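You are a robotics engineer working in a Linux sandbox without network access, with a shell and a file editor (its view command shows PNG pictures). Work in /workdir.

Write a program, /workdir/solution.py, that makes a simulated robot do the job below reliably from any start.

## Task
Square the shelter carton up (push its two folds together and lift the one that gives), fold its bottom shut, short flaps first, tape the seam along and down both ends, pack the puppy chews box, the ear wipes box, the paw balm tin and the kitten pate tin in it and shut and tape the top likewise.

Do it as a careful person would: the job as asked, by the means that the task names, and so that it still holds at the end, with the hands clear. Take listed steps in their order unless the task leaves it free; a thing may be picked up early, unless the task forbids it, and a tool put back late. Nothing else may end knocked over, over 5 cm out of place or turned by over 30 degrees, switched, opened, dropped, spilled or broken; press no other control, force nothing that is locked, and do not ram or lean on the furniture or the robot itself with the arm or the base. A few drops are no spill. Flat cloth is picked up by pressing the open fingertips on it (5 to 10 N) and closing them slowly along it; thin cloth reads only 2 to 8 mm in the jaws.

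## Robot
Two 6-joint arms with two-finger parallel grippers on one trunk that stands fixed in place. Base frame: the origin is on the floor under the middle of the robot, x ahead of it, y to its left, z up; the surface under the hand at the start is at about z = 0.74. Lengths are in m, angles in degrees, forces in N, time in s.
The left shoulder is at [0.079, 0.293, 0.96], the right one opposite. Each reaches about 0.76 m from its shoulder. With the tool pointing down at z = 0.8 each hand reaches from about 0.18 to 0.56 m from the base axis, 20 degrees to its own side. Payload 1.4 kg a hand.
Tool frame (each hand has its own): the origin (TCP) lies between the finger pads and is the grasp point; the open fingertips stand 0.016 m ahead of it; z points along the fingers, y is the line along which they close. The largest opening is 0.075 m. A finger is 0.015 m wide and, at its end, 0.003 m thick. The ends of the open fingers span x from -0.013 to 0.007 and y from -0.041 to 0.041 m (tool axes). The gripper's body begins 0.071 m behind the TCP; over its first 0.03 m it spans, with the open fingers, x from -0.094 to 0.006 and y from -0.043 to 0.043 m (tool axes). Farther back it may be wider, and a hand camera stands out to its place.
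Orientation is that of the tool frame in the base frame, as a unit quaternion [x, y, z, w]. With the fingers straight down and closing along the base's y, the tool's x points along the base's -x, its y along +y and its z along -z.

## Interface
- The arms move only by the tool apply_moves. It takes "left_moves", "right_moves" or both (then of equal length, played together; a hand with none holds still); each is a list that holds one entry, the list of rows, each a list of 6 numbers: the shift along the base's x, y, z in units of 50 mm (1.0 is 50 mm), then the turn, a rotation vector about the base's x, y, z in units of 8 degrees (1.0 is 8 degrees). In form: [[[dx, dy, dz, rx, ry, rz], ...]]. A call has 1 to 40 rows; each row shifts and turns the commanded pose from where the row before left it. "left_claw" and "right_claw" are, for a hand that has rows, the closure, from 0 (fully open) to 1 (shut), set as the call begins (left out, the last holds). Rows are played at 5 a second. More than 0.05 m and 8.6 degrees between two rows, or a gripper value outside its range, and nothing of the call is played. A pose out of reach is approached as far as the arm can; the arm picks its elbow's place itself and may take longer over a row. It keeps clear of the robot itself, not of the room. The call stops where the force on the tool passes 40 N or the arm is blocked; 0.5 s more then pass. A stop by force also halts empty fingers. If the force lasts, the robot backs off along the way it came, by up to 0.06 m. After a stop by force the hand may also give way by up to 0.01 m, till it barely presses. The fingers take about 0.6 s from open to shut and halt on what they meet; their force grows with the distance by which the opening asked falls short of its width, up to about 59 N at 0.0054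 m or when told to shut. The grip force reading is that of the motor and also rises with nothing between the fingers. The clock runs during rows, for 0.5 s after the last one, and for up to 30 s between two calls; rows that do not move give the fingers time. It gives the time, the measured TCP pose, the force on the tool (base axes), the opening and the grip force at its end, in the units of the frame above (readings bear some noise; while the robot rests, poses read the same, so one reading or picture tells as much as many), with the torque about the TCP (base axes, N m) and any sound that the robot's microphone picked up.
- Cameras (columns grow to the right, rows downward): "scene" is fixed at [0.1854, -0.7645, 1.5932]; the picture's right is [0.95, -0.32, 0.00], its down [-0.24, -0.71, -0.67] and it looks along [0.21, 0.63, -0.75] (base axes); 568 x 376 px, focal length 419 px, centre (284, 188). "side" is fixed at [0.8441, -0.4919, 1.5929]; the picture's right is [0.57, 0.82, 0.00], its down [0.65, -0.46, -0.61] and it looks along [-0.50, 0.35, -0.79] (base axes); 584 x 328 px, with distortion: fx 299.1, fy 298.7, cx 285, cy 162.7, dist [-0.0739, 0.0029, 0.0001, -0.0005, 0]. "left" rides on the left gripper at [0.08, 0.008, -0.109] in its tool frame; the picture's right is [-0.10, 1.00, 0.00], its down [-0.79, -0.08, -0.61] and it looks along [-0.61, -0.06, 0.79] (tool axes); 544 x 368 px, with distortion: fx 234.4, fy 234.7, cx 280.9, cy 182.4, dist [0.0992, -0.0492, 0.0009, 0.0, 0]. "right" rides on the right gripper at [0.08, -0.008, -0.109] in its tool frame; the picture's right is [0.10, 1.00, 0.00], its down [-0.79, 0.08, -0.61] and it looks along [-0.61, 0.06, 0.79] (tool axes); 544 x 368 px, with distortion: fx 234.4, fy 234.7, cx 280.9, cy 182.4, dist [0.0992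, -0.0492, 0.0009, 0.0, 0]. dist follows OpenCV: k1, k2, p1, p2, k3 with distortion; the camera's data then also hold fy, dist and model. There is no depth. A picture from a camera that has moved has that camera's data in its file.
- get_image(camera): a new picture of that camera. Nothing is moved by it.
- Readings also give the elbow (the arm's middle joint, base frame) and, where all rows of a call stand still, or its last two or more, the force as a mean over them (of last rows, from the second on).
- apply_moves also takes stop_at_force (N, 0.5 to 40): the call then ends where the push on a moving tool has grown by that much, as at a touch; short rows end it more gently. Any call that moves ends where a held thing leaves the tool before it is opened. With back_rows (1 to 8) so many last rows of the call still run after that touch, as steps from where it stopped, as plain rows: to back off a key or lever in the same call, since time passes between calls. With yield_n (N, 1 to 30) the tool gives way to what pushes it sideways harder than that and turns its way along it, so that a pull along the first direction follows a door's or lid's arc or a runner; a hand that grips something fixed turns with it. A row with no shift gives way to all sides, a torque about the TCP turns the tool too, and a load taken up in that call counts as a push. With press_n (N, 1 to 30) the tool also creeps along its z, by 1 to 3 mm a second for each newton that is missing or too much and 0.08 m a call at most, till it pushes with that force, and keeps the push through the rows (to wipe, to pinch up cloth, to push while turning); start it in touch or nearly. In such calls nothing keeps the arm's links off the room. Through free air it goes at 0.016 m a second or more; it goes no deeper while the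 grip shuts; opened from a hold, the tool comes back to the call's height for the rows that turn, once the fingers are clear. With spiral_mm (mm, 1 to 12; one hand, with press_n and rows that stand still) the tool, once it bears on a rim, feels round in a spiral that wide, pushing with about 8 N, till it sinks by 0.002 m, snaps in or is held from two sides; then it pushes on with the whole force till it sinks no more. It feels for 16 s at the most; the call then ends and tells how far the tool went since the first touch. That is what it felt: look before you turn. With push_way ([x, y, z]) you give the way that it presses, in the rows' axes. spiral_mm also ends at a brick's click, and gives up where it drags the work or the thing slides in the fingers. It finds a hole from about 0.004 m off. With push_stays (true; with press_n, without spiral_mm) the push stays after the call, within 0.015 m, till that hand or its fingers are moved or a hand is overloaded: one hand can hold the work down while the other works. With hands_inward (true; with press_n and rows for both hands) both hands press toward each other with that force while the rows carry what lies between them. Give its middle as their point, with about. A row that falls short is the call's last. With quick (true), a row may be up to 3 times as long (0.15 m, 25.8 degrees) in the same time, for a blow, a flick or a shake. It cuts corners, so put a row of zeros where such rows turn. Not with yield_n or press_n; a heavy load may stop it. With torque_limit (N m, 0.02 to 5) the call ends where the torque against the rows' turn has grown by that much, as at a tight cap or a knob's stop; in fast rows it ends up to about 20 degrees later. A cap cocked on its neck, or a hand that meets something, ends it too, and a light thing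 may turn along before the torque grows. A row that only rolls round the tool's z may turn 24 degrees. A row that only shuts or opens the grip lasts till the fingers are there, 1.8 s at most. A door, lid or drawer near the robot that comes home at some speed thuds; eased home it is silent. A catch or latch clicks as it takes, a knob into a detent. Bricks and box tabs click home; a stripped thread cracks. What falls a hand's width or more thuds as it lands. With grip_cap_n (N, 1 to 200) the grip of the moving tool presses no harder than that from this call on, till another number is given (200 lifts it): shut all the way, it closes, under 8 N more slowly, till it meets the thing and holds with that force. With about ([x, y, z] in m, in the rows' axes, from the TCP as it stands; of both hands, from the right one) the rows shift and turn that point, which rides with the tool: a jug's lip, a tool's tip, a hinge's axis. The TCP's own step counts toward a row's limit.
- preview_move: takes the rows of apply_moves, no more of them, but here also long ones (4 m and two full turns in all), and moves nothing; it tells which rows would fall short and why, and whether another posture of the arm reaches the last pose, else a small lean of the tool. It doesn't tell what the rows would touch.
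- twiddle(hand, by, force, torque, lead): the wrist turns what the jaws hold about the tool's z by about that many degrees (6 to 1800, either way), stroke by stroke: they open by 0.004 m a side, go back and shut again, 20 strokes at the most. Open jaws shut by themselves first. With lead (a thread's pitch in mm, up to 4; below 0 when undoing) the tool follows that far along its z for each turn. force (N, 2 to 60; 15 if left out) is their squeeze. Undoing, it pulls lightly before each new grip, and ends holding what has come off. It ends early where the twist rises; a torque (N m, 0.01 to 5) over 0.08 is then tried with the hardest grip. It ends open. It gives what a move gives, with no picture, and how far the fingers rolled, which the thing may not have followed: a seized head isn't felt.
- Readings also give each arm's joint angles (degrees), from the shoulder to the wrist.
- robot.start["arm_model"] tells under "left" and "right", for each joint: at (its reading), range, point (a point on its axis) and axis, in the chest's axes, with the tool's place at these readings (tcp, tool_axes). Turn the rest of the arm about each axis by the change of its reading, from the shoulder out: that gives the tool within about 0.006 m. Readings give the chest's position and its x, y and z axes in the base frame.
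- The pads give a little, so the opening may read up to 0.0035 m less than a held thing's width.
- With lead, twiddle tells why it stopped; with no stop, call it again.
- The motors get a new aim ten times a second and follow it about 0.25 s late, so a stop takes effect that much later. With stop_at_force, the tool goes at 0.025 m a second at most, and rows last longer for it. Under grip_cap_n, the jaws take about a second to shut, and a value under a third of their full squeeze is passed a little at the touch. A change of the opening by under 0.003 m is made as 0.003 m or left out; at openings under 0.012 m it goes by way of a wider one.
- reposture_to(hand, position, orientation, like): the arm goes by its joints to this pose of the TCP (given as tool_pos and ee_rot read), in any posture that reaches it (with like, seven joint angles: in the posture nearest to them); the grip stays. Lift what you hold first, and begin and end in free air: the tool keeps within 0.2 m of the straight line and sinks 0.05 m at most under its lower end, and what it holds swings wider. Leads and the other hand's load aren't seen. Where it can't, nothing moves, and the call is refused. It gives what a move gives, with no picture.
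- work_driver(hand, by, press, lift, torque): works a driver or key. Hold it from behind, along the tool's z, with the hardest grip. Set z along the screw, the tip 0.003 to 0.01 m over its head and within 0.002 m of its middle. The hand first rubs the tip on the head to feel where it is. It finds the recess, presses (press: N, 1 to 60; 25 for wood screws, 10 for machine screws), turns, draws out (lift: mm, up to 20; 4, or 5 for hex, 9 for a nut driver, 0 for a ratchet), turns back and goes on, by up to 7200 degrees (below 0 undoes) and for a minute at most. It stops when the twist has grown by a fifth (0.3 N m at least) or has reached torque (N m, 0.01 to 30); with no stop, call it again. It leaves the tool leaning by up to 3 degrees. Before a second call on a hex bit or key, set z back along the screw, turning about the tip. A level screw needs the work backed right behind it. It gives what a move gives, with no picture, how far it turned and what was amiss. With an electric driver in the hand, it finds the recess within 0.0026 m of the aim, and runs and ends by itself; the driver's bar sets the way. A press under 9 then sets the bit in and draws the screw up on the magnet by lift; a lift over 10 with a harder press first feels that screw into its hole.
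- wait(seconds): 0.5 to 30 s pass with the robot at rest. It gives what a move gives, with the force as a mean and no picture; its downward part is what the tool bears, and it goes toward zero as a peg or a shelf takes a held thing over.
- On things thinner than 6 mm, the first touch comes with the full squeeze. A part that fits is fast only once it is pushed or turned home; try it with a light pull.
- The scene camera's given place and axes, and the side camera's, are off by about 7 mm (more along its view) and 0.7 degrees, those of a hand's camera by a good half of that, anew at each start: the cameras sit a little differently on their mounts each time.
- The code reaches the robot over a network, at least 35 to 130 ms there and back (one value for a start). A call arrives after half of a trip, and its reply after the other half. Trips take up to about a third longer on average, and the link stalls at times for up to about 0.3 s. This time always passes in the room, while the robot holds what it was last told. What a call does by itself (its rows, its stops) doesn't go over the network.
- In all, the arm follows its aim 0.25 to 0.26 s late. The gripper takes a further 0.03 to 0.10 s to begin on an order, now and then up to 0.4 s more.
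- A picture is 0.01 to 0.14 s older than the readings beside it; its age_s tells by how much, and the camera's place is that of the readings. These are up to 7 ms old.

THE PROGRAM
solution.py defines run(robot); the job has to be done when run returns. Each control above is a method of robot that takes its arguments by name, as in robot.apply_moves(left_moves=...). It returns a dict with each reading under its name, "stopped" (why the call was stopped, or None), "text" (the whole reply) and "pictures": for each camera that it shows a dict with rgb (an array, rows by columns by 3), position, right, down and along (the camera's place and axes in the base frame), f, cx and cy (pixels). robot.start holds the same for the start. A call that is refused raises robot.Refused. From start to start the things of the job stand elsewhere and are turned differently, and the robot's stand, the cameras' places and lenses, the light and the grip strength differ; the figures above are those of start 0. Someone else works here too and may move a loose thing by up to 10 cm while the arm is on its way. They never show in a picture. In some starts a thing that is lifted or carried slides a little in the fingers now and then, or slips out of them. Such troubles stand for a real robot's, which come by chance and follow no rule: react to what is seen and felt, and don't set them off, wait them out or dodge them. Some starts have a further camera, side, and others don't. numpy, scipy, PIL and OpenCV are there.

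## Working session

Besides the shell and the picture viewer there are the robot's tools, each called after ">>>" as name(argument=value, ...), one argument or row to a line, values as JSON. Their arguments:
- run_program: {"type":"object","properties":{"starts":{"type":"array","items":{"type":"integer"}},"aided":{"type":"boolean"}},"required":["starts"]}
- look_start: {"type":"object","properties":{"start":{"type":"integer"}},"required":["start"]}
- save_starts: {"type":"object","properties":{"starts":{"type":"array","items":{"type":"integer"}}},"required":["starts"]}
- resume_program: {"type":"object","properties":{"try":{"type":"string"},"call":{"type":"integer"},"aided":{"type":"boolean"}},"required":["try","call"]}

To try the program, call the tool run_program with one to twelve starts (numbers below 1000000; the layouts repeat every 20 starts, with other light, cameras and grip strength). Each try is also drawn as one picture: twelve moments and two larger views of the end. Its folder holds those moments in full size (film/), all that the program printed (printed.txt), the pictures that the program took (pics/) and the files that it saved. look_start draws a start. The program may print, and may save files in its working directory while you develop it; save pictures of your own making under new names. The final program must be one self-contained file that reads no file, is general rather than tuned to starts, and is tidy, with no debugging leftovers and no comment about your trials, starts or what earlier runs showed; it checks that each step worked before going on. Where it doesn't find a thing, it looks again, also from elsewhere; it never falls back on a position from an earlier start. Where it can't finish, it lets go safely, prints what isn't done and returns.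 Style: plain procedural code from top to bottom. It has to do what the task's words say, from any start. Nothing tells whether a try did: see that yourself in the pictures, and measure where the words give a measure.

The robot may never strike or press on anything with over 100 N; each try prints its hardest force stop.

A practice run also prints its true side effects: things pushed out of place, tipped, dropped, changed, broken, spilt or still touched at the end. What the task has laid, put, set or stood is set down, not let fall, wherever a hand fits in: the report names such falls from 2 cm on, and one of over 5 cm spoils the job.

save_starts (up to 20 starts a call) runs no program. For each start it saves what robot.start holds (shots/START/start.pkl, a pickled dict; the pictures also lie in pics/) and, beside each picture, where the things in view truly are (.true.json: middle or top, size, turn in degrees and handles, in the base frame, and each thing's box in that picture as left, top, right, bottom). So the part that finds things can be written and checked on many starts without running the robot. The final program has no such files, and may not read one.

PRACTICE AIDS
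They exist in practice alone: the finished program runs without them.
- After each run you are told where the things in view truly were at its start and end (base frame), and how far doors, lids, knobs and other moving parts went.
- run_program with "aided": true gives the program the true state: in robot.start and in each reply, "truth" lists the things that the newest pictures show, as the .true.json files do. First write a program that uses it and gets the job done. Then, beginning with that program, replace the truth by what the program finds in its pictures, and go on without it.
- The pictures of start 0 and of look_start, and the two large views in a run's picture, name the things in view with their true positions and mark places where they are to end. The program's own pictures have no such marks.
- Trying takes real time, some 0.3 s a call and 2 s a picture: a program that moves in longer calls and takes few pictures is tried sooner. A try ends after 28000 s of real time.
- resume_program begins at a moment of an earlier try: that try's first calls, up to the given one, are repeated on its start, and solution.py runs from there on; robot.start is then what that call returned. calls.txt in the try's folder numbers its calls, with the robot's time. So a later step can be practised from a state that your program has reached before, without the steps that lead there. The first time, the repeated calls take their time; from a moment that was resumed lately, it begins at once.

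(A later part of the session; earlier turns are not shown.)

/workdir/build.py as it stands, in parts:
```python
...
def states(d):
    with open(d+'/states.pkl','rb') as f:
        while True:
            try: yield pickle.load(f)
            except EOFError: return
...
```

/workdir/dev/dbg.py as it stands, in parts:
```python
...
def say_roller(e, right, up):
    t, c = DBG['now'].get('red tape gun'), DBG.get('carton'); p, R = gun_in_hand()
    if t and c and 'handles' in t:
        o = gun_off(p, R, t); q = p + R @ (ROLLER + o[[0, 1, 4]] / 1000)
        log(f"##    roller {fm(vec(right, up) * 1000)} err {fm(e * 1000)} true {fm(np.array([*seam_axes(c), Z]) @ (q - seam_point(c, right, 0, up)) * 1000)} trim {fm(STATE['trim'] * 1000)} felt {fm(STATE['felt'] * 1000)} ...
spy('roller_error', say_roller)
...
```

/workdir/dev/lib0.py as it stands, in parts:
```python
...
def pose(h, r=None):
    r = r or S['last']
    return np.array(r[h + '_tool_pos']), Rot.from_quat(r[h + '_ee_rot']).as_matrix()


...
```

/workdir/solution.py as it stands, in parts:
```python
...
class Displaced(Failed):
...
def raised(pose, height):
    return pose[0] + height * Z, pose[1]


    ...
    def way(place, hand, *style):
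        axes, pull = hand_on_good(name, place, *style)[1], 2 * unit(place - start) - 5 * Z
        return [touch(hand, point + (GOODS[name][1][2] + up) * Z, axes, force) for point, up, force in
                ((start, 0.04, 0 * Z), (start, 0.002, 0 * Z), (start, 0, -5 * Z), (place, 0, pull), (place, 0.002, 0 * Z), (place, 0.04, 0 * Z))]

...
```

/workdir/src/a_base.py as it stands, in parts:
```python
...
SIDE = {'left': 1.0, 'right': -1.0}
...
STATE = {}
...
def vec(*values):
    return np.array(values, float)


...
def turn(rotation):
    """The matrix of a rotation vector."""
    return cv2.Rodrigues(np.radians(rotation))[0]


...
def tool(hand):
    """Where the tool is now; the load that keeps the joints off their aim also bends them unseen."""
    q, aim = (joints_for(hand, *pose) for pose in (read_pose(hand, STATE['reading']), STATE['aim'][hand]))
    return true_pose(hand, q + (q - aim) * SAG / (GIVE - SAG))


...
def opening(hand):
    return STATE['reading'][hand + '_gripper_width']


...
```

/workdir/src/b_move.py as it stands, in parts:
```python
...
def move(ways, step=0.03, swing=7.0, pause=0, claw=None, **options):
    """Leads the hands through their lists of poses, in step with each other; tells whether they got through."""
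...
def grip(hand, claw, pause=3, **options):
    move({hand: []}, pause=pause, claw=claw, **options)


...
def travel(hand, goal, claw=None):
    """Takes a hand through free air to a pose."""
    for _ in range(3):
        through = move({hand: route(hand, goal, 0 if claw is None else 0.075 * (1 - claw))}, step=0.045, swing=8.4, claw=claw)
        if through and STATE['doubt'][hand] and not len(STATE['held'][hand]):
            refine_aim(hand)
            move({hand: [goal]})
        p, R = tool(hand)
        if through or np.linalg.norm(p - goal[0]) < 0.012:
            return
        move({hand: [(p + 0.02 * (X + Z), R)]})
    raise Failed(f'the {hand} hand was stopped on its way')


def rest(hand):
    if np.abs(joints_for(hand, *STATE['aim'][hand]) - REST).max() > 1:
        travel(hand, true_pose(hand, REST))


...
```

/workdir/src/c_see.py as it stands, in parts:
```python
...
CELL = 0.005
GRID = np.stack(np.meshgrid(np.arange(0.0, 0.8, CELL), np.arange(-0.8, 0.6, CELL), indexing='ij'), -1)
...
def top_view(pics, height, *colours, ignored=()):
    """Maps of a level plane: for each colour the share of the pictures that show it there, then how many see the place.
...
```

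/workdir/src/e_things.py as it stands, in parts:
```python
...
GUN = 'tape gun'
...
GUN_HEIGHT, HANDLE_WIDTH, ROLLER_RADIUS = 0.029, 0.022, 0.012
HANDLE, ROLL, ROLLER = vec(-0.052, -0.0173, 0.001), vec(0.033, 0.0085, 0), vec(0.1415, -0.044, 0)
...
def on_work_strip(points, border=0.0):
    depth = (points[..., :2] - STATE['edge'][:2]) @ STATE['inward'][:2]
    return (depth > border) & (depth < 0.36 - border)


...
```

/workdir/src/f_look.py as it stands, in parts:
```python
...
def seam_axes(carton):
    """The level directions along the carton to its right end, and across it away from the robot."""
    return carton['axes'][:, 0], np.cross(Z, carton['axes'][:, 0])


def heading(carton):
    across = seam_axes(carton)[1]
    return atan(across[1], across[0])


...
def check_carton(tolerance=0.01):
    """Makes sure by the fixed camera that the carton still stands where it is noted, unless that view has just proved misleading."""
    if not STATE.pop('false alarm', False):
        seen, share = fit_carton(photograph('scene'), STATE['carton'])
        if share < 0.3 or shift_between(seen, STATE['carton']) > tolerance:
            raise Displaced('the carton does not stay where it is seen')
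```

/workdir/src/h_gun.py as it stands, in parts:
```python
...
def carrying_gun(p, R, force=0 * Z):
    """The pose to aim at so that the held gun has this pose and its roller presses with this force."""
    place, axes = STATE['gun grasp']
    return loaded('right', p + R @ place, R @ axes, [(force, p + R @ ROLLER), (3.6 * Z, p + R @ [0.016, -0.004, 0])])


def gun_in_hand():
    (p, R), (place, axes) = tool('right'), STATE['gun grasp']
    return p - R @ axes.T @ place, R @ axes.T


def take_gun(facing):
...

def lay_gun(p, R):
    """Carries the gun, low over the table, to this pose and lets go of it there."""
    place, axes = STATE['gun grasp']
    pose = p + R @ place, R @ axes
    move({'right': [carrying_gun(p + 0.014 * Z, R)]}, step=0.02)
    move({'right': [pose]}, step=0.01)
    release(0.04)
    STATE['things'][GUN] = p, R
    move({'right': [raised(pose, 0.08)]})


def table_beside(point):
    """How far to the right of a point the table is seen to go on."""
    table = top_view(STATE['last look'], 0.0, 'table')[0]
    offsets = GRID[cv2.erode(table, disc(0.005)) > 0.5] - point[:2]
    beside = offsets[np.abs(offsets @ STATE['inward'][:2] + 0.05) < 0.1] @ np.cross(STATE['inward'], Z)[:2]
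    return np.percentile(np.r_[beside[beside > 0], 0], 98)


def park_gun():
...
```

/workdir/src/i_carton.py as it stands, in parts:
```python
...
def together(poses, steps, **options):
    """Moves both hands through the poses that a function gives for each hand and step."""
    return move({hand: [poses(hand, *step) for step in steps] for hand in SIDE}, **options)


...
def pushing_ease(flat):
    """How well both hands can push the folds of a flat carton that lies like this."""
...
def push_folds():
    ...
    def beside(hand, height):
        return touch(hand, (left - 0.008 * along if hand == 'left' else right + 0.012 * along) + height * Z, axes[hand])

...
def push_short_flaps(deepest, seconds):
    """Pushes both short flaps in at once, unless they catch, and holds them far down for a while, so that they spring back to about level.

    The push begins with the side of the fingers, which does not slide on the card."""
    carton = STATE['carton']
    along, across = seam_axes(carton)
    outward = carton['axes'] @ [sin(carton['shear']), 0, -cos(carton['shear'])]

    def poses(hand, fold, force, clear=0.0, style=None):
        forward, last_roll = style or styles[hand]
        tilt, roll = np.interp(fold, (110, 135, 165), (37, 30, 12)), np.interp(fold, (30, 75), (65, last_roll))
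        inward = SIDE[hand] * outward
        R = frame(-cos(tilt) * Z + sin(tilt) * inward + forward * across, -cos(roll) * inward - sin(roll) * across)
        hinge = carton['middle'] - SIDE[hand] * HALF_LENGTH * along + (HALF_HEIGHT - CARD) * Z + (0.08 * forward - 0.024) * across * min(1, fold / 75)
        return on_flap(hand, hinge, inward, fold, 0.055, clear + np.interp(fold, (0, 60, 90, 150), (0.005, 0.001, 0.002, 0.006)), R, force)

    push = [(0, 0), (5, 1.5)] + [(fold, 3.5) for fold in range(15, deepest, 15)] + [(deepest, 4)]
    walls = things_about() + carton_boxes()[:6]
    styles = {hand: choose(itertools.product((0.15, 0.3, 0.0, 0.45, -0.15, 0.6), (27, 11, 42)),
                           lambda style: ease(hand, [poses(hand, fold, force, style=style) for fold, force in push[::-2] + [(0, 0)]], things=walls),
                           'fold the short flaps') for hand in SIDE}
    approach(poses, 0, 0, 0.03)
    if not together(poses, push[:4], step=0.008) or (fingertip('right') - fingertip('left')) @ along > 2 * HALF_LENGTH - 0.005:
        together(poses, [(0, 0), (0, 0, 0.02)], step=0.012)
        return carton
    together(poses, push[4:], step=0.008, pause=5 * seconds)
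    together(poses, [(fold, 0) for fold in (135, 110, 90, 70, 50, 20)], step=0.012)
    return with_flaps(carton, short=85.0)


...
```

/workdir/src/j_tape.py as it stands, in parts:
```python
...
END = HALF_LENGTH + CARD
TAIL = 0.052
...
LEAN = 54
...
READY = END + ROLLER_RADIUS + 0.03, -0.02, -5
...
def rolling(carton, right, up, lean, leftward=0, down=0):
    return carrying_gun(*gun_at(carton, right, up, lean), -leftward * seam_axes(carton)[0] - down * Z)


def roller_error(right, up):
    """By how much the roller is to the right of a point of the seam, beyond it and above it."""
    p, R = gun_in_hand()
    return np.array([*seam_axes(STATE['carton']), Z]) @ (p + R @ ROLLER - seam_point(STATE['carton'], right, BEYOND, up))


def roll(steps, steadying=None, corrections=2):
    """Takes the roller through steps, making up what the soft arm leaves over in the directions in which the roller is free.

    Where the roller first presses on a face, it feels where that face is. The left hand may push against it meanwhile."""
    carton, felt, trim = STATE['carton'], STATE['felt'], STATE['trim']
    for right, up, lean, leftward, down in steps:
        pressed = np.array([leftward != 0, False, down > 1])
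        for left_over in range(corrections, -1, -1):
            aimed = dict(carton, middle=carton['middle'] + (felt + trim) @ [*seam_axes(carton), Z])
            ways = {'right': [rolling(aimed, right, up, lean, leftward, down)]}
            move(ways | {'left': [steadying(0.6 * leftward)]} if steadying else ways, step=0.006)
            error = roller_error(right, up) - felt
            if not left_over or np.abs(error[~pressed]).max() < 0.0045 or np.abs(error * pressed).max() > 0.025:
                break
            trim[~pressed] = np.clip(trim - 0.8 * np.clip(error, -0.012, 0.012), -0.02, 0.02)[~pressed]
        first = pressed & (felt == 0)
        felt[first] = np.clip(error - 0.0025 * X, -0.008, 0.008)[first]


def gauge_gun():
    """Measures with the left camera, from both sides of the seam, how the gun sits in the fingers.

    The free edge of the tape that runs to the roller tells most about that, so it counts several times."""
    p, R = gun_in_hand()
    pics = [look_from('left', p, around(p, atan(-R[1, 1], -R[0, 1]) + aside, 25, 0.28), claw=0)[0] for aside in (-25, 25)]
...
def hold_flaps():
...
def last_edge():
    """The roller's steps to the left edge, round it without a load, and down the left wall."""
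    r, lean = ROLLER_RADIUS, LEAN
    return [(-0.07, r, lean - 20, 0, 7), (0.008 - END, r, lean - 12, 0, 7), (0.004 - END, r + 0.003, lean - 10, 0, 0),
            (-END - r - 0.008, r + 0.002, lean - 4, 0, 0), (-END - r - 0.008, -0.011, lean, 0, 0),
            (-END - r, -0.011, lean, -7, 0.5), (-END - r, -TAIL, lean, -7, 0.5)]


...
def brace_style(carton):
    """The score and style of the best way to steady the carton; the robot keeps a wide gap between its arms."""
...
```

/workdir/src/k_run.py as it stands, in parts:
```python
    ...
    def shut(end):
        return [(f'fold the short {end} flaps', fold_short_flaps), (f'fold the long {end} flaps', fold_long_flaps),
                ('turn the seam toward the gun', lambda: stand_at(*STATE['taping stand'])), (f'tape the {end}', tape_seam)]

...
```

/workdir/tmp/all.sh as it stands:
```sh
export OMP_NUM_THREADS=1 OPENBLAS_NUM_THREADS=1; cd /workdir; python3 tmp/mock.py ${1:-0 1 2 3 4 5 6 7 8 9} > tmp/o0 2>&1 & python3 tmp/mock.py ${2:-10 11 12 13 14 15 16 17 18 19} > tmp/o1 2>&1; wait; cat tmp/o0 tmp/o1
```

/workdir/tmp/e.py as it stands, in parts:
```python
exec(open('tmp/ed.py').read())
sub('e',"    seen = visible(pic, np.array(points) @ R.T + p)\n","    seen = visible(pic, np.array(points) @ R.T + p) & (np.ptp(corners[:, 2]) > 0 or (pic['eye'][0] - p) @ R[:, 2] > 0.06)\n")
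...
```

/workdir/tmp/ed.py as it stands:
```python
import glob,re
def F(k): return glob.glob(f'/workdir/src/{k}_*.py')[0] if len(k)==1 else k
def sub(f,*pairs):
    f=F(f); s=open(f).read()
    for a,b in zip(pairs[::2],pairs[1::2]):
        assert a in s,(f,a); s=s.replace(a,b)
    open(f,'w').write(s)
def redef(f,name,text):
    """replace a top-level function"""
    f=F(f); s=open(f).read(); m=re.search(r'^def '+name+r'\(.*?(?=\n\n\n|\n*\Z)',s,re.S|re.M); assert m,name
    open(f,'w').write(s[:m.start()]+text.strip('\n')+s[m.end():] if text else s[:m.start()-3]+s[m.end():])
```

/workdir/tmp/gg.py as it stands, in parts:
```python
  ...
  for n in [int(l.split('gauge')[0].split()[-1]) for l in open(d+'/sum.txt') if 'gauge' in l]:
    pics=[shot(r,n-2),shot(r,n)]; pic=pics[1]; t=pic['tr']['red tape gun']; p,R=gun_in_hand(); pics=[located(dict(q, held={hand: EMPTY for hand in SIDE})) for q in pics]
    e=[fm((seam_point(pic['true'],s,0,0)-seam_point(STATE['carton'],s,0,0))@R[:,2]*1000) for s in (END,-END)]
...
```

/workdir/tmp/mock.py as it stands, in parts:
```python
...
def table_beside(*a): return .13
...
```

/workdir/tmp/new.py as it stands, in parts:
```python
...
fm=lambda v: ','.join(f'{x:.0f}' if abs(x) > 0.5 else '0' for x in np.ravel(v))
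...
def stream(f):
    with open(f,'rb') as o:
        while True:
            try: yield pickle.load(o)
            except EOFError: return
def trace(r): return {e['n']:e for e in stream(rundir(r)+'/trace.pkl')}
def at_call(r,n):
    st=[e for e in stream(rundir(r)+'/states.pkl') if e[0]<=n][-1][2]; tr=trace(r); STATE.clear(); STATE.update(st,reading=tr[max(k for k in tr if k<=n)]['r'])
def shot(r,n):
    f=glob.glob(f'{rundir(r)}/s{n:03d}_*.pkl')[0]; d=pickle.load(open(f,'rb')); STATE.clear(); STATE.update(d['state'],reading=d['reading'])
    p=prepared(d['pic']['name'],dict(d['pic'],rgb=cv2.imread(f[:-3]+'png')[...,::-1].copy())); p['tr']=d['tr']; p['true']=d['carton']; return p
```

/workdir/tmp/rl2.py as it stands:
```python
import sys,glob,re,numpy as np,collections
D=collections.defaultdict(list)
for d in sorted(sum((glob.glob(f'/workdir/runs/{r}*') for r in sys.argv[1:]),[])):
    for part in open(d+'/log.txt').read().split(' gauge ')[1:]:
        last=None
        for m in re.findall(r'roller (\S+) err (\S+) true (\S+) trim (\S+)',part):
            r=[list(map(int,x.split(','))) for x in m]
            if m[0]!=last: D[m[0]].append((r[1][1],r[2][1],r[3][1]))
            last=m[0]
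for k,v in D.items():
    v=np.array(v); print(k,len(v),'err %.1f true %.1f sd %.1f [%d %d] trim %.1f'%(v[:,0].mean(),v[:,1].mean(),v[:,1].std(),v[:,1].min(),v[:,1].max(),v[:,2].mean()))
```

```bash
cd /workdir && cat > tmp/t1.py <<'E'
exec(open('tmp/new.py').read())
pic=shot('078_57',45); t,seen=top_view([pic],0.0,'table')
sc=sorted(glob.glob('runs/078_start57/s03*_scene.png'))[-1]
a=pic['rgb'][...,::-1]; b=cv2.imread(sc)[:368]; c=np.dstack([t,t,np.maximum(t,.4*seen)])[::-1,::-1]; c=(255*c).astype(np.uint8); c=cv2.resize(c,(c.shape[1]*368//c.shape[0],368))
cv2.imwrite('tmp/m.png',np.hstack([a,b,c[:,c.shape[1]//2:]]))
STATE['last look']=[pic]; p,R=vec(0.5318,-0.4502,0.769),turn(10.5*Z); print(table_beside(p+R@ROLL))
E
python3 tmp/t1.py
```

```text
0.35877658561143133
```

View /workdir/tmp/m.png

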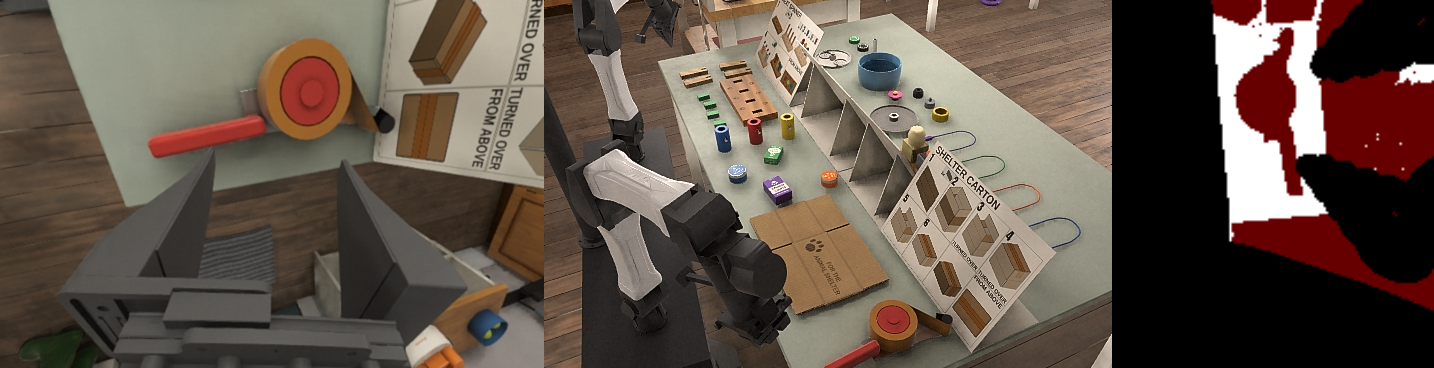

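```bash
cd /workdir && cat > tmp/t1.py <<'E'
exec(open('tmp/new.py').read())
def tb(point):
    table, seen = top_view(STATE['last look'], 0.0, 'table')
    depth, aside = ((GRID - point[:2]) @ way[:2] for way in (STATE['inward'], np.cross(STATE['inward'], Z)))
    votes = (table - 0.5) * seen * (np.abs(depth + 0.05) < 0.1) * on_work_strip(GRID, 0.01)
    return next(far for far in np.arange(0.07, 2, CELL) if votes[np.abs(aside - far) < CELL].sum() <= 0) - CELL
done={}
for d in sorted(glob.glob('runs/07[0-8]_*'),key=lambda d:int(d.split('start')[1])%20):
    r=d.split('/')[1].replace('start','')
    if not glob.glob(d+'/s045_right.pkl'): continue
    pic=shot(r,45); STATE['last look']=[pic]; t=pic['tr']['red tape gun']; hub=np.array(t['centre'])+turn(t['yaw']*Z)@ROLL
    print(f"{int(r[4:])%20}:{table_beside(hub)*1000:.0f}/{tb(hub)*1000:.0f}({(hub[1]+.66)*1000:.0f})",end=' ')
E
python3 tmp/t1.py; sed -n '/^## 19 tape/,/^564/p' runs/078_start27/log.txt | cut -c1-150 | sed 's/ b90,90,90,90//; s/^##    roller/  R/'
```

```text
0:120/65(169) 1:194/65(144) 1:194/65(144) 1:194/65(144) 1:195/65(144) 2:170/175(131) 3:125/130(99) 3:120/125(99) 4:125/130(86) 5:121/125(89) 6:193/65(233) 6:192/195(233) 7:152/165(183) 7:162/170(183) 8:145/65(185) 8:146/65(185) 10:173/65(173) 11:146/150(186) 12:139/145(147) 14:169/175(247) 14:170/175(247) 15:187/65(188) 16:146/150(206) 17:119/125(224) 17:119/125(224) 17:359/120(224) 18:125/130(120) 19:159/165(134) ## 19 tape the top @523 t1088
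524 travel |r 494,-551,935 F-2,1,0 w75
## spot gun 0.74 err -2,-6 a-0
526 travel |r 482,-644,833 F1,0,1 w63
527 take_gun |r 482,-646,755 F1,1,1
528 take_gun |r 482,-645,755 F-1,1,1 w22
529 take_gun |r 483,-646,766 F-1,1,-4
530 lay_tape |r 479,-650,820 F-1,1,-4
   *531 travel tape slid -7,9,3
531 travel |r 630,-335,1007 F2,-1,-4
533 travel |l 569,-242,1022 F1,-2,0 w75
535 travel |l 532,-269,1017 F1,-1,0 w75
##    536 gauge 3,-6,-7,-6,-6 -> 3,-8,5,6,7
537 travel |l 443,-121,924 F2,-3,0 w75
538 hold_flaps |l 438,-117,871 F0,-1,4 | C 496,-186,792 y39 p90 r0 s89 t60,64,88,90
539 hold_flaps |l 436,-117,855 F0,1,8 w56 | C 496,-185,792 y39 p90 r0 s89 t82,83,89,90
540 hold_flaps |l 435,-116,846 F-2,2,17 w37 | C 496,-185,792 y39 p90 r0 s89 t90,90,90,90
541 hold_flaps |l 435,-116,845 F-3,3,21 w31
542 lay_tape |l 435,-116,845 F-2,4,21 |r 610,-327,973 F1,0,-4
  R 138,-52 err -2,-2,-3 true -4,-9,-12 trim 0,0,0 felt 0,0,0
543 lay_tape |l 436,-117,845 F-6,6,22 |r 600,-315,974 F5,-6,-3
   !543 lay_tape heard: rip
  R 126,-52 err 6,0,-2 true 5,-9,-10 trim 0,0,0 felt 0,0,0
544 lay_tape |l 436,-117,845 F-5,5,22 |r 602,-317,1012 F3,-4,-6
   !544 lay_tape heard: snap, rip
  R 126,-10 err 8,-3,-5 true 5,-10,-14 trim 0,0,0 felt 4,0,0
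545 lay_tape |l 436,-117,845 F-5,6,22 |r 603,-316,1017 F4,-5,-4
  R 126,-10 err 8,-1,-1 true 6,-8,-10 trim 0,2,4 felt 4,0,0
546 lay_tape |l 435,-116,844 F-4,4,21 |r 609,-321,1022 F-1,1,-5
   !546 lay_tape heard: rip
  R 128,-8 err 6,1,1 true 2,-4,-7 trim 0,2,4 felt 4,0,0
547 lay_tape |l 435,-116,845 F-3,3,21 |r 607,-319,1039 F-2,1,-5
  R 126,12 err 6,1,-1 true 3,-7,-10 trim 0,2,4 felt 4,0,0
548 lay_tape |l 435,-116,845 F-3,4,21 |r 599,-307,1047 F3,-1,-3 | C 496,-185,792 y39 p90 r-0 s89 t90,90,90,90
  R 104,16 err 22,4,2 true 19,-4,-8 trim 0,2,4 felt 4,0,0
549 lay_tape |l 435,-116,845 F-2,3,21 |r 593,-304,1049 F4,-2,-1
  R 104,16 err 20,4,3 true 18,-5,-6 trim -10,-1,3 felt 4,0,0
550 lay_tape |l 435,-116,845 F-1,3,21 |r 587,-299,1051 F2,-2,0
   !550 lay_tape heard: rip
  R 104,16 err 17,4,5 true 15,-1,-4 trim -19,-5,0 felt 4,0,0
551 lay_tape |l 435,-116,845 F-3,4,23 |r 584,-312,1028 F2,-3,-4 | C 496,-185,792 y39 p90 r0 s89 t90,90,90,90
  R 104,12 err 31,-18,-14 true 29,-25,-24 trim -19,-5,0 felt 4,0,0
552 lay_tape |l 435,-116,845 F-4,4,22 |r 589,-307,1025 F1,-4,-5
  R 104,12 err 32,-13,-17 true 29,-21,-26 trim -20,5,0 felt 4,0,0
553 lay_tape |l 435,-116,845 F-4,3,22 |r 595,-302,1024 F0,-3,-4
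  R 104,12 err 32,-7,-19 true 29,-16,-28 trim -20,14,0 felt 4,0,0
554 lay_tape |l 435,-116,845 F-3,4,22 |r 566,-263,1029 F5,-6,-3
   !554 lay_tape heard: rip
  R 50,12 err 78,-4,-12 true 79,-12,-23 trim -20,14,0 felt 4,0,-8
555 lay_tape |l 435,-116,845 F-3,4,21 |r 568,-261,1028 F3,-6,-5
  R 50,12 err 78,-2,-12 true 79,-13,-22 trim -20,18,0 felt 4,0,-8
   *556 lay_tape tape slid 6,-10,-2
556 lay_tape |l 435,-116,845 F-3,4,22 |r 569,-260,1028 F3,-6,-4
  R 50,12 err 78,-1,-13 true 79,-10,-23 trim -20,19,0 felt 4,0,-8
   *557 lay_tape wipes moved 3,8,13
   *557 lay_tape pate moved -2,4,11
557 lay_tape |l 430,-109,844 F-6,6,26 |r 538,-220,1044 F10,-10,-2 | C 493,-182,801 y39 p90 r5 s89 t90,90,90,90
  R 0,12 err 115,1,14 true 122,-9,-7 trim -20,19,0 felt 4,0,-8
558 lay_tape |l 430,-109,844 F-6,7,25 |r 538,-220,1044 F10,-10,-3
  R 0,12 err 114,0,13 true 121,-8,-7 trim -20,19,0 felt 4,0,-8
559 lay_tape |l 430,-109,844 F-6,7,26 |r 537,-220,1044 F8,-10,-3
  R 0,12 err 115,0,13 true 122,-8,-7 trim -20,19,0 felt 4,0,-8
   *560 lay_tape chews moved -66,84,-1
   *560 lay_tape wipes moved -75,83,-13
   *560 lay_tape balm moved -69,91,-4
   *560 lay_tape pate moved -76,90,-11
560 lay_tape |l 432,-107,862 F0,0,0 | C 406,-70,792 y33 p90 r-0 s89 t90,90,90,90
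561 lay_tape |l 382,-45,902 F2,-1,0 | C 406,-70,792 y33 p90 r0 s89 t90,90,90,90
562 travel |l 248,548,1046 F1,1,1
   *563 lay_tape chews moved -55,-109,-740
   *563 lay_tape wipes moved -75,-133,-740
   *563 lay_tape balm moved -61,-102,-739
   *563 lay_tape pate moved -86,-122,-729
563 lay_tape |r 390,-42,983 F0,0,-3
##    !563 lay_tape heard: snap, thud, thud, thud, thud
  R -70,12 err -40,-11,-46 true 111,-13,-60 trim -20,19,0 felt 0,0,-8
564 travel |l 496,-114,876 F0,0,0 w0
```

```bash
cd /workdir && cat > tmp/sl.py <<'E'
exec(open('tmp/new.py').read())
for r in sys.argv[1:]:
  for d in sorted(glob.glob(f'runs/{r.replace("_","_start")}*')):
    name=d.split('/')[1].replace('start',''); tr=trace(name); last=None; out=[]
    for n,k,st in stream(d+'/states.pkl'):
        if n not in tr or not st['load'] or st['load']['name']!=GUN: last=None; continue
        STATE.clear(); STATE.update(st,reading=tr[n]['r'])
        t=[t for t in tr[n]['r'].get('truth') or [] if 'gun' in t['name']]
        if not t or 'handles' not in t[0]: continue
        t=t[0]; p,R=gun_in_hand(); c,h=R.T@(t['centre']-p),R.T@(t['handles'][0]-p)
        o=vec(c[0],c[1],h[2],c[2]+(c[2]-h[2])*0.1415/(c[0]-h[0]))*1000
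        if last is not None and (abs(o[0]-last[0])>4.5 or abs(o[3]-last[3])>9): out.append(f'{n}:{fm(last)}>{fm(o)}')
        last=o
    print(name,*out)
E
python3 tmp/sl.py 073 075 078 | cut -c1-260
```

```text
073_10 444:4,2,-6,-7>-1,1,-3,-8
073_14
073_15
073_17 170:-4,0,1,-3>3,3,5,3
073_21 338:0,-2,8,21>0,-2,0,9
073_26 448:5,-4,0,-8>2,-3,3,2
073_28 174:5,4,-4,-2>-1,-5,-5,-7 180:-1,-5,-5,-7>0,-2,4,5 218:0,-3,8,6>5,6,6,11
075_16 163:8,6,-2,-1>1,-3,-1,-9 201:1,-2,-2,-1>7,8,-3,4 404:7,5,-2,-2>0,-2,-2,-8 443:1,-1,-3,-4>8,8,-4,3
075_18 399:-4,-1,5,0>1,4,3,2
075_19 185:5,-1,-5,-1>0,2,1,-3 401:6,-2,-4,-5>0,1,1,-5 437:-2,5,6,2>2,3,4,4
075_31 451:3,3,2,-2>7,1,1,0
075_34 209:-1,4,9,6>4,4,6,6
075_35 242:0,-2,2,1>5,6,1,6 470:0,-1,2,1>5,8,1,4
075_37
075_41 182:4,5,-3,7>-3,-1,5,3 217:1,1,8,7>7,2,6,3 222:7,1,9,3>14,10,-1,-6
078_20 174:2,4,-2,0>-4,-3,-2,-8 213:-1,-1,4,-1>6,8,0,3 399:5,5,-1,-2>-2,-2,-1,-9 440:-1,1,2,0>7,8,-2,2
078_22 408:7,4,-2,-2>3,0,4,-5 414:2,0,4,-5>-2,4,2,0
078_23
078_24
078_25 179:-6,-1,3,-3>-1,3,2,-1 418:-7,-1,2,-5>-1,3,1,-1
078_27 268:6,3,0,2>0,-7,-3,-16 274:1,-7,-3,-16>2,-10,5,5 309:3,-11,8,7>7,-1,11,14 531:9,4,-1,1>3,-6,-7,-6 537:2,-6,-7,-6>3,-8,5,7 542:3,-8,5,7>10,-6,7,9
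078_57
078_61 483:4,6,-1,8>-2,-3,4,4
```

```bash
cd /workdir; sed -n '/^## 19 tape/,/^## 20/p' runs/078_start25/log.txt | grep -E "heard|roller" | sed 's/##    roller//; s/ trim.*//; s/ err.*true//; s/lay_tape heard://' | tr -s ' \n' ' '
```

```text
 138,-52 -1,4,3 138,-52 4,5,5 !425 rip 126,-52 3,-1,4 !426 rip 126,-10 4,2,1 128,-8 1,1,3 126,12 3,0,1 104,16 2,-1,1 !430 rip 104,12 2,-3,1 !431 rip 50,12 13,0,1 !432 rip 50,12 5,-1,1 !433 rip 0,12 3,0,2 !437 rip, rip, rip, rip -70,12 2,-2,2 !440 rip, rip -106,12 4,-2,2 -110,15 -4,3,0 -134,14 -6,4,-1 -134,14 1,2,1 -134,-11 2,2,0 !445 rip -126,-11 -1,3,1 !446 rip -126,-52 -2,1,4 -138,-52 -3,1,1 !450 snap 
```

```bash
cd /workdir && sed -n '/^365/,/^## 18/p' runs/078_start24/log.txt | grep -v -E "^(37[5-9]|38[4-9]|39|4).* travel" | cut -c1-150 | sed 's/ b90,90,90,90//; s/ p90 r-\?0//'; echo; sed -n '/^## 4 sq/,/^## 5/p' runs/078_start27/log.txt | grep -E "look|push_folds" | grep -E " C " | cut -c1-140 | sed 's/ b0,0,0,0 t0,0,0,0//' | awk 'NR<=30'; cat runs/07[5-8]*/log.txt | grep -o "roller.* err [-0-9,]*" | awk '{split($4,a,","); m=0; for(i in a){v=a[i]<0?-a[i]:a[i]; if(v>m)m=v}; if(m>15)printf "%s:%s ",$2,$4}'
```

```text
365 pack |r 384,-191,776 F0,0,0 | C 406,-165,792 y-1 s90 t0,1,-2,0
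366 release |r 385,-190,776 F0,1,1 w63
367 pack |r 404,-190,954 F0,0,0
## 16 fold the short top flaps @367 t770
368 travel |l 406,-16,900 F0,1,1 w0
369 travel |r 402,-296,903 F1,2,5 w13 | C 406,-166,794 y-1 p90 r-1 s90 t0,1,-2,-15
371 push_short_flaps |l 398,-74,893 F-2,4,2 |r 401,-240,900 F-1,-4,12 | C 404,-163,792 y0 s90 t0,1,24,27
372 push_short_flaps |l 395,-102,868 F0,1,3 |r 401,-217,865 F-1,-1,2 | C 403,-165,792 y1 s90 t0,1,60,73
##    !372 push_short_flaps stopped: stopped in row 7 (right hand): the held thing left the tool; 
373 push_short_flaps |l 399,-68,896 F-1,1,0 |r 403,-263,896 F-2,1,0 | C 403,-165,792 y1 s90 t0,1,55,62
374 travel |l 384,-14,964 F0,0,0
## look 0.71 err -2,2,3 y0 s-1 f1,0,30,25 TRUE C 403,-164,792 y1 s90 t0,1,55,62
## 17 fold the long top flaps @380 t793
381 travel |l 298,-165,946 F1,-1,0 w0
382 travel |l 298,-166,946 F-2,1,1
383 travel |r 504,-162,949 F0,1,0 w0
   *386 push_long_flaps wipes moved -9,-7,0
   *386 push_long_flaps pate moved -10,-5,0
386 push_long_flaps |l 325,-174,909 F-18,12,20 |r 482,-172,908 F17,-2,4 | C 397,-171,792 y-3 s90 t4,5,55,61
387 push_long_flaps |l 327,-164,947 F0,0,-1 |r 475,-163,944 F0,0,0 | C 398,-166,792 y-4 s90 t1,1,55,61
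## look 0.67 err -1,4,3 y1 s0 f3,1,31,28 TRUE C 398,-166,792 y-3 s90 t1,1,55,61
400 push_short_flaps |l 392,-76,895 F0,1,1 |r 384,-245,894 F0,0,-1 | C 398,-166,792 y-3 s90 t1,1,55,61
401 push_short_flaps |l 377,-87,804 F-1,-3,5 |r 370,-237,799 F0,2,2 | C 398,-166,792 y-3 s90 t1,1,139,146
402 push_short_flaps |l 377,-87,804 F0,-2,6 |r 370,-237,799 F0,2,2
403 push_short_flaps |l 377,-87,804 F0,-3,6 |r 370,-237,799 F0,1,2
404 push_short_flaps |l 396,-60,897 F-2,1,1 |r 387,-259,895 F-2,0,1 | C 398,-166,792 y-4 s90 t1,1,84,88
## look 0.65 err 0,2,3 y0 s-2 f3,0,4,-1 TRUE C 398,-166,792 y-4 s90 t1,1,84,88
417 push_long_flaps |l 357,-158,893 F-5,0,3 |r 440,-167,895 F6,0,4 | C 393,-166,792 y-6 s90 t35,40,86,88
418 push_long_flaps |l 379,-160,846 F-1,-1,4 |r 416,-166,851 F2,0,5 | C 393,-166,792 y-6 s90 t89,87,90,90
419 push_long_flaps |l 365,-161,891 F-1,1,-1 |r 432,-165,892 F1,0,0 | C 393,-166,792 y-6 s90 t47,49,87,88
420 push_long_flaps |l 325,-159,946 F1,0,-1 |r 470,-168,945 F1,0,0 | C 393,-166,792 y-6 s90 t46,45,87,88
## look 0.74 err -3,3,3 y1 s0 f0,4,1,0 TRUE C 393,-166,792 y-6 s90 t46,45,87,88
## 18 turn the seam toward the gun @427 t885

## look 0.74 err 3,-6,0 y-1 s-0 f1,0,1,0 TRUE C 508,-213,746 y-7 p0 r-0 s2
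## look 0.76 err -2,-4,0 y0 s-0 f0,0,1,0 TRUE C 504,-207,746 y-4 p0 r-0 s2
## look 0.72 err -2,-5,0 y0 s-0 f1,-1,0,1 TRUE C 502,-205,746 y-2 p0 r-0 s2
126 push_folds |l 526,-24,746 F-1,4,2 |r 514,-395,746 F0,-3,0 | C 502,-206,746 y-2 p0 r-0 s2
127 push_folds |l 526,-27,748 F2,6,2 |r 514,-393,748 F2,-9,1 | C 503,-205,746 y-2 p0 r-0 s2
128 push_folds |l 524,-49,761 F-1,1,1 |r 505,-356,780 F1,-2,0 | C 503,-195,746 y-2 p0 r-0 s2
130 push_folds |l 525,-36,750 F-1,1,1 |r 517,-236,894 F0,0,0 | C 503,-196,746 y-2 p-0 r-0 s2
134 push_folds |r 513,-346,894 F2,0,-1 | C 503,-195,746 y-2 p0 r-0 s2
## look 0.79 err 1,-4,0 y-0 s-0 f2,0,-1,0 TRUE C 503,-195,746 y-2 p0 r-0 s2
## look 0.70 err -2,-4,0 y0 s-0 f2,-1,0,1 TRUE C 501,-196,746 y-2 p-0 r-0 s2
## look 0.71 err -2,-5,0 y0 s-0 f2,-2,0,1 TRUE C 501,-196,746 y-2 p-0 r-0 s2
166 push_folds |l 523,-10,741 F-1,1,3 |r 513,-397,740 F2,-1,3 | C 501,-196,746 y-2 p0 r-0 s2
172 push_folds |l 522,-15,743 F-1,7,2 |r 512,-383,750 F-2,-6,0 | C 501,-196,747 y-2 p0 r0 s2
173 push_folds |l 521,-17,743 F2,12,3 |r 511,-379,764 F2,-13,0 | C 500,-195,754 y-2 p-0 r-0 s8
174 push_folds |l 521,-19,744 F2,17,1 |r 509,-375,778 F-1,-18,3 | C 500,-194,761 y-2 p-0 r-0 s13
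175 push_folds |l 522,-15,742 F-1,5,4 |r 516,-230,895 F1,-2,2 | C 501,-119,821 y-2 p0 r-1 s94
176 push_folds |l 522,-65,880 F-3,6,-2 |r 515,-224,900 F-1,-4,1 | C 496,-141,890 y3 p4 r-38 s135
177 push_folds |l 524,-27,752 F-1,1,0 |r 513,-222,897 F0,0,1 | C 500,-124,825 y-1 p1 r-4 s105
178 push_folds |l 522,-3,745 F0,-1,0 |r 514,-237,898 F-2,0,0 | C 500,-133,818 y-0 p0 r-0 s94
179 push_folds |r 513,-339,897 F-2,1,0 | C 500,-149,818 y-0 p0 r-0 s82
## look 0.66 err 0,-2,0 y0 s-0 f2,-1,1,1 TRUE C 500,-149,818 y-0 p-0 r-0 s82
50,12:16,4,-2 50,12:18,6,1 104,16:22,4,2 104,16:20,4,3 104,16:17,4,5 104,12:31,-18,-14 104,12:32,-13,-17 104,12:32,-7,-19 50,12:78,-4,-12 50,12:78,-2,-12 50,12:78,-1,-13 0,12:115,1,14 0,12:114,0,13 0,12:115,0,13 -70,12:-40,-11,-46 -106,12:-42,2,-42 -110,15:-23,15,-14 -134,14:-23,16,-13 -126,-11:40,-31,17 -126,-52:48,-28,21 50,12:17,5,0 50,12:17,5,2 -134,14:-18,1,-6 
```

```bash
cd /workdir && sed -n '/^## 4 sq/,/^128/p' runs/078_start27/log.txt | grep -E "slide|push_folds|settle|^11[89]|^12" | cut -c1-120 | sed 's/ b0,0,0,0 t0,0,0,0//; s/ p-\?0 r-\?0 s2.*//'; cat > tmp/t1.py <<'E'
exec(open('tmp/new.py').read())
at_call('078_27',116); f=STATE['flat place']; print(f['middle'],heading(f),pushing_ease(f),pushing_ease(STATE['carton']),STATE['arms'])
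E
python3 tmp/t1.py
```

```text
96 slide_flat |l 524,-83,752 F1,-2,6 |r 497,-330,751 F-2,0,4
97 slide_flat |l 495,-69,751 F2,-2,3 |r 499,-322,752 F1,-2,3 | C 504,-207,746 y-4
98 slide_flat |l 493,-69,802 F0,0,0 |r 494,-318,801 F0,0,0
109 slide_flat |l 509,-73,749 F-2,2,4 |r 495,-323,752 F-2,0,5 | C 504,-207,746 y-4
110 slide_flat |l 497,-69,750 F1,-2,2 |r 497,-321,752 F3,-1,7 | C 503,-206,746 y-2
111 slide_flat |l 493,-68,802 F2,-2,0 |r 495,-317,800 F-1,-1,0 | C 503,-205,746 y-2
118 travel |l 528,-19,803 F-3,1,0 w1 | C 502,-205,746 y-2
119 travel |r 515,-405,799 F-1,1,0 w0
121 push_folds |l 527,-20,744 F-1,1,4 |r 515,-406,739 F2,-2,3
122 push_folds |l 526,-22,745 F0,2,3 |r 515,-402,745 F1,0,0
123 settle |r 512,-402,746 F1,-1,0
124 settle |r 513,-404,747 F-1,0,0
125 settle |r 514,-404,746 F-2,1,0
126 push_folds |l 526,-24,746 F-1,4,2 |r 514,-395,746 F0,-3,0 | C 502,-206,746 y-2
127 push_folds |l 526,-27,748 F2,6,2 |r 514,-393,748 F2,-9,1 | C 503,-205,746 y-2
128 push_folds |l 524,-49,761 F-1,1,1 |r 505,-356,780 F1,-2,0 | C 503,-195,746 y-2
[ 0.493  -0.2029  0.7462] -1.3059388016094163e-14 1.0280114115564187 1.0280114115564187 {'left': {'offsets': array([-0.8673,  1.3768, -0.7142,  5.6636, -1.0957, -5.3185]), 'mount': array([-0.0023,  0.001 ,  0.0022,  0.0268,  0.0034,  0.4046]), 'shift': array([ 0.0158, -0.0049,  0.0019])}, 'right': {'offsets': array([-0.9511,  0.8391, -0.3046,  3.6787, -1.9394, -1.1032]), 'mount': array([-0.0016, -0.0017, -0.007 , -0.055 , -0.4114, -0.4041]), 'shift': array([ 0.0136, -0.0032,  0.0015])}}
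```

```bash
cd /workdir && cat > tmp/e1.py <<'E'
exec(open('tmp/ed.py').read())
redef('h','table_beside','''
def table_beside(point):
    """How far to the right of a point the table is seen to go on without a break."""
    table, seen = top_view(STATE['last look'], 0.0, 'table')
    depth, aside = ((GRID - point[:2]) @ way[:2] for way in (STATE['inward'], np.cross(STATE['inward'], Z)))
    votes = (table - 0.15) * seen * (np.abs(depth + 0.05) < 0.1) * on_work_strip(GRID, 0.01)
    return next(far for far in np.arange(0.09, 2, CELL) if votes[np.abs(aside - far) < CELL].sum() <= 0) - 2 * CELL
''')
sub('b','''    """Takes a hand through free air to a pose."""
    for _ in range(3):''','''    """Takes a hand through free air to a pose; fingers that are to be shut there are shut first."""
    if claw == 1 and opening(hand) > 0.01:
        grip(hand, 1, grip_cap_n=200)
    for _ in range(3):''')
sub('i','''    together(poses, push[4:], step=0.008, pause=5 * seconds)
''','''    through = together(poses, push[4:], step=0.008, pause=5 * seconds)
''','short=85.0)','short=85.0 if through else 45.0)',
"(left - 0.008 * along if hand == 'left' else right + 0.012 * along) + height * Z","(left if hand == 'left' else right) - 0.014 * SIDE[hand] * along + height * Z")
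redef('j','roll','''
def roll(steps, steadying=None, corrections=2):
    """Takes the roller through steps, making up what the soft arm leaves over in the directions in which the roller is free.

    Where the roller first presses on a face, it feels where that face is. The left hand may push against it meanwhile.
    Tells whether the roller got through; if it is caught or goes astray, it is lifted off."""
    carton, felt, trim = STATE['carton'], STATE['felt'], STATE['trim']
    for right, up, lean, leftward, down in steps:
        pressed = np.array([leftward != 0, False, down > 1])
        for left_over in range(corrections, -1, -1):
            aimed = dict(carton, middle=carton['middle'] + (felt + trim) @ [*seam_axes(carton), Z])
            ways = {'right': [rolling(aimed, right, up, lean, leftward, down)]}
            move(ways | {'left': [steadying(0.6 * leftward)]} if steadying else ways, step=0.006)
            error = roller_error(right, up) - felt
            if np.abs(error).max() > 0.03:
                lift_gun(0.1)
                return False
            if not left_over or np.abs(error[~pressed]).max() < 0.0045:
                break
            trim[~pressed] = np.clip(trim - 0.8 * np.clip(error, -0.012, 0.012), -0.02, 0.02)[~pressed]
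        first = pressed & (felt == 0)
        felt[first] = np.clip(error - 0.0025 * X, -0.008, (0.008, 0, 0.014))[first]
    return True
''')
redef('j','lay_tape','''
def tape_right_half():
    """Tapes up the right wall and on to the middle of the seam, while the left hand holds the flaps shut."""
    hold_flaps()
    carton, r = STATE['carton'], ROLLER_RADIUS
    STATE.update(felt=np.zeros(3), trim=np.zeros(3))
    through = roll([(END + r + 0.012, -TAIL, -5, 0, 0), (END + r, -TAIL, -5, 7, 0), (END + r, -0.01, -5, 7, 0), (END + r + 0.003, -0.008, -5, 0, 0),
                    (END + r, r + 0.01, -5, 0, 0), (END - 0.01, r + 0.012, -5, 0, 0), (END - 0.01, r, -5, 0, 7), (0.05, r, 0, 0, 7), (0.0, r, 5, 0, 7)],
                   functools.partial(holding, carton, 0, 13))
    p, R = tool('left')
    move({'left': [(p + 0.003 * Z, R), (p + 0.02 * Z, R)]}, step=0.005)
    move({'left': [(p + 0.06 * Z - 0.08 * seam_axes(carton)[0], R)]})
    rest('left')
    return through


def tape_left_half():
    """Tapes the rest of the seam and down the left wall, while the left hand steadies the carton."""
    carton, beside = STATE['carton'], -END - ROLLER_RADIUS
    STATE['felt'][0] = 0
    if not roll(last_edge()[:1]):
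        return
    brace = functools.partial(bracing, carton, brace_style(carton)[1])
    travel('left', brace(0.03), claw=1)
    move({'left': [brace(0.002), brace(0.002, 14)]}, step=0.008)
    steadying = functools.partial(brace, 0.002, 14)
    through = roll(last_edge()[1:3], steadying, corrections=0) and roll(last_edge()[3:] + [(beside - 0.012, -TAIL, LEAN, 0, 0)], steadying)
    move({'left': [brace(0.002), brace(0.04)]}, step=0.01)
    rest('left')
    if through:
        move({'right': [rolling(carton, beside - 0.03, 0.06, LEAN), rolling(carton, -END, 0.09, 20)]}, step=0.025)


def lay_tape():
    take_gun(1)
    lift_gun(0.06)
    travel('right', rolling(STATE['carton'], *READY))
    check_carton()
    gauge_gun()
    if tape_right_half():
        tape_left_half()
    travel('right', carrying_gun(*raised(STATE['gun park'], 0.07)))
    lay_gun(*STATE['gun park'])
''')
sub('h','''def lay_gun(p, R):''','''def lift_gun(height):
    move({'right': [carrying_gun(*raised(gun_in_hand(), up)) for up in (0.01, height)]}, step=0.02)


def lay_gun(p, R):''')
E
python3 tmp/e1.py; cat > tmp/t1.py <<'E'
exec(open('tmp/new.py').read())
for d in sorted(glob.glob('runs/07[0-8]_*'),key=lambda d:int(d.split('start')[1])%20):
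    r=d.split('/')[1].replace('start','')
    if not glob.glob(d+'/s045_right.pkl'): continue
    pic=shot(r,45); STATE['last look']=[pic]; t=pic['tr']['red tape gun']; hub=np.array(t['centre'])+turn(t['yaw']*Z)@ROLL
    print(f"{int(r[4:])%20}:{table_beside(hub)*1000:.0f}",end=' ')
E
python3 tmp/t1.py; sh tmp/all.sh "27 26" "28 41"
```

```text
0:120 1:200 1:200 1:200 1:200 2:175 3:125 3:120 4:130 5:125 6:200 6:195 7:160 7:170 8:145 8:150 10:175 11:150 12:145 14:175 14:175 15:190 16:150 17:120 17:120 17:120 18:130 19:160 27 x49 S0,-15,41 c p T0 C41+0 [look 0.5] T0+4 T0 c! p c w b p C41+0
26 x35 B0.8 B0.5 B-0.9 B0.1 B-1.1 B-0.3 B-0.6 B0.5 S15,-40,31 c p T-8 C31+2 C-3 T0+2 T0 c w b C31+2
28 x36 S0,-40,32 b p T0 C32+0 C-3 T0+2 T0 D c C32+0
41 x38 B0.3 B0.7 B-1.2 B-1.0 B-0.0 B0.7 S-15,-15,35 w b p T-16 C35+-2 [tip the carton 0.3] T7+4:0.7 T0 c w b C35+-2 B0.7
```

```bash
cd /workdir && cp -r src bak/src_11 && python3 build.py 20
```

```text
(no output)
```

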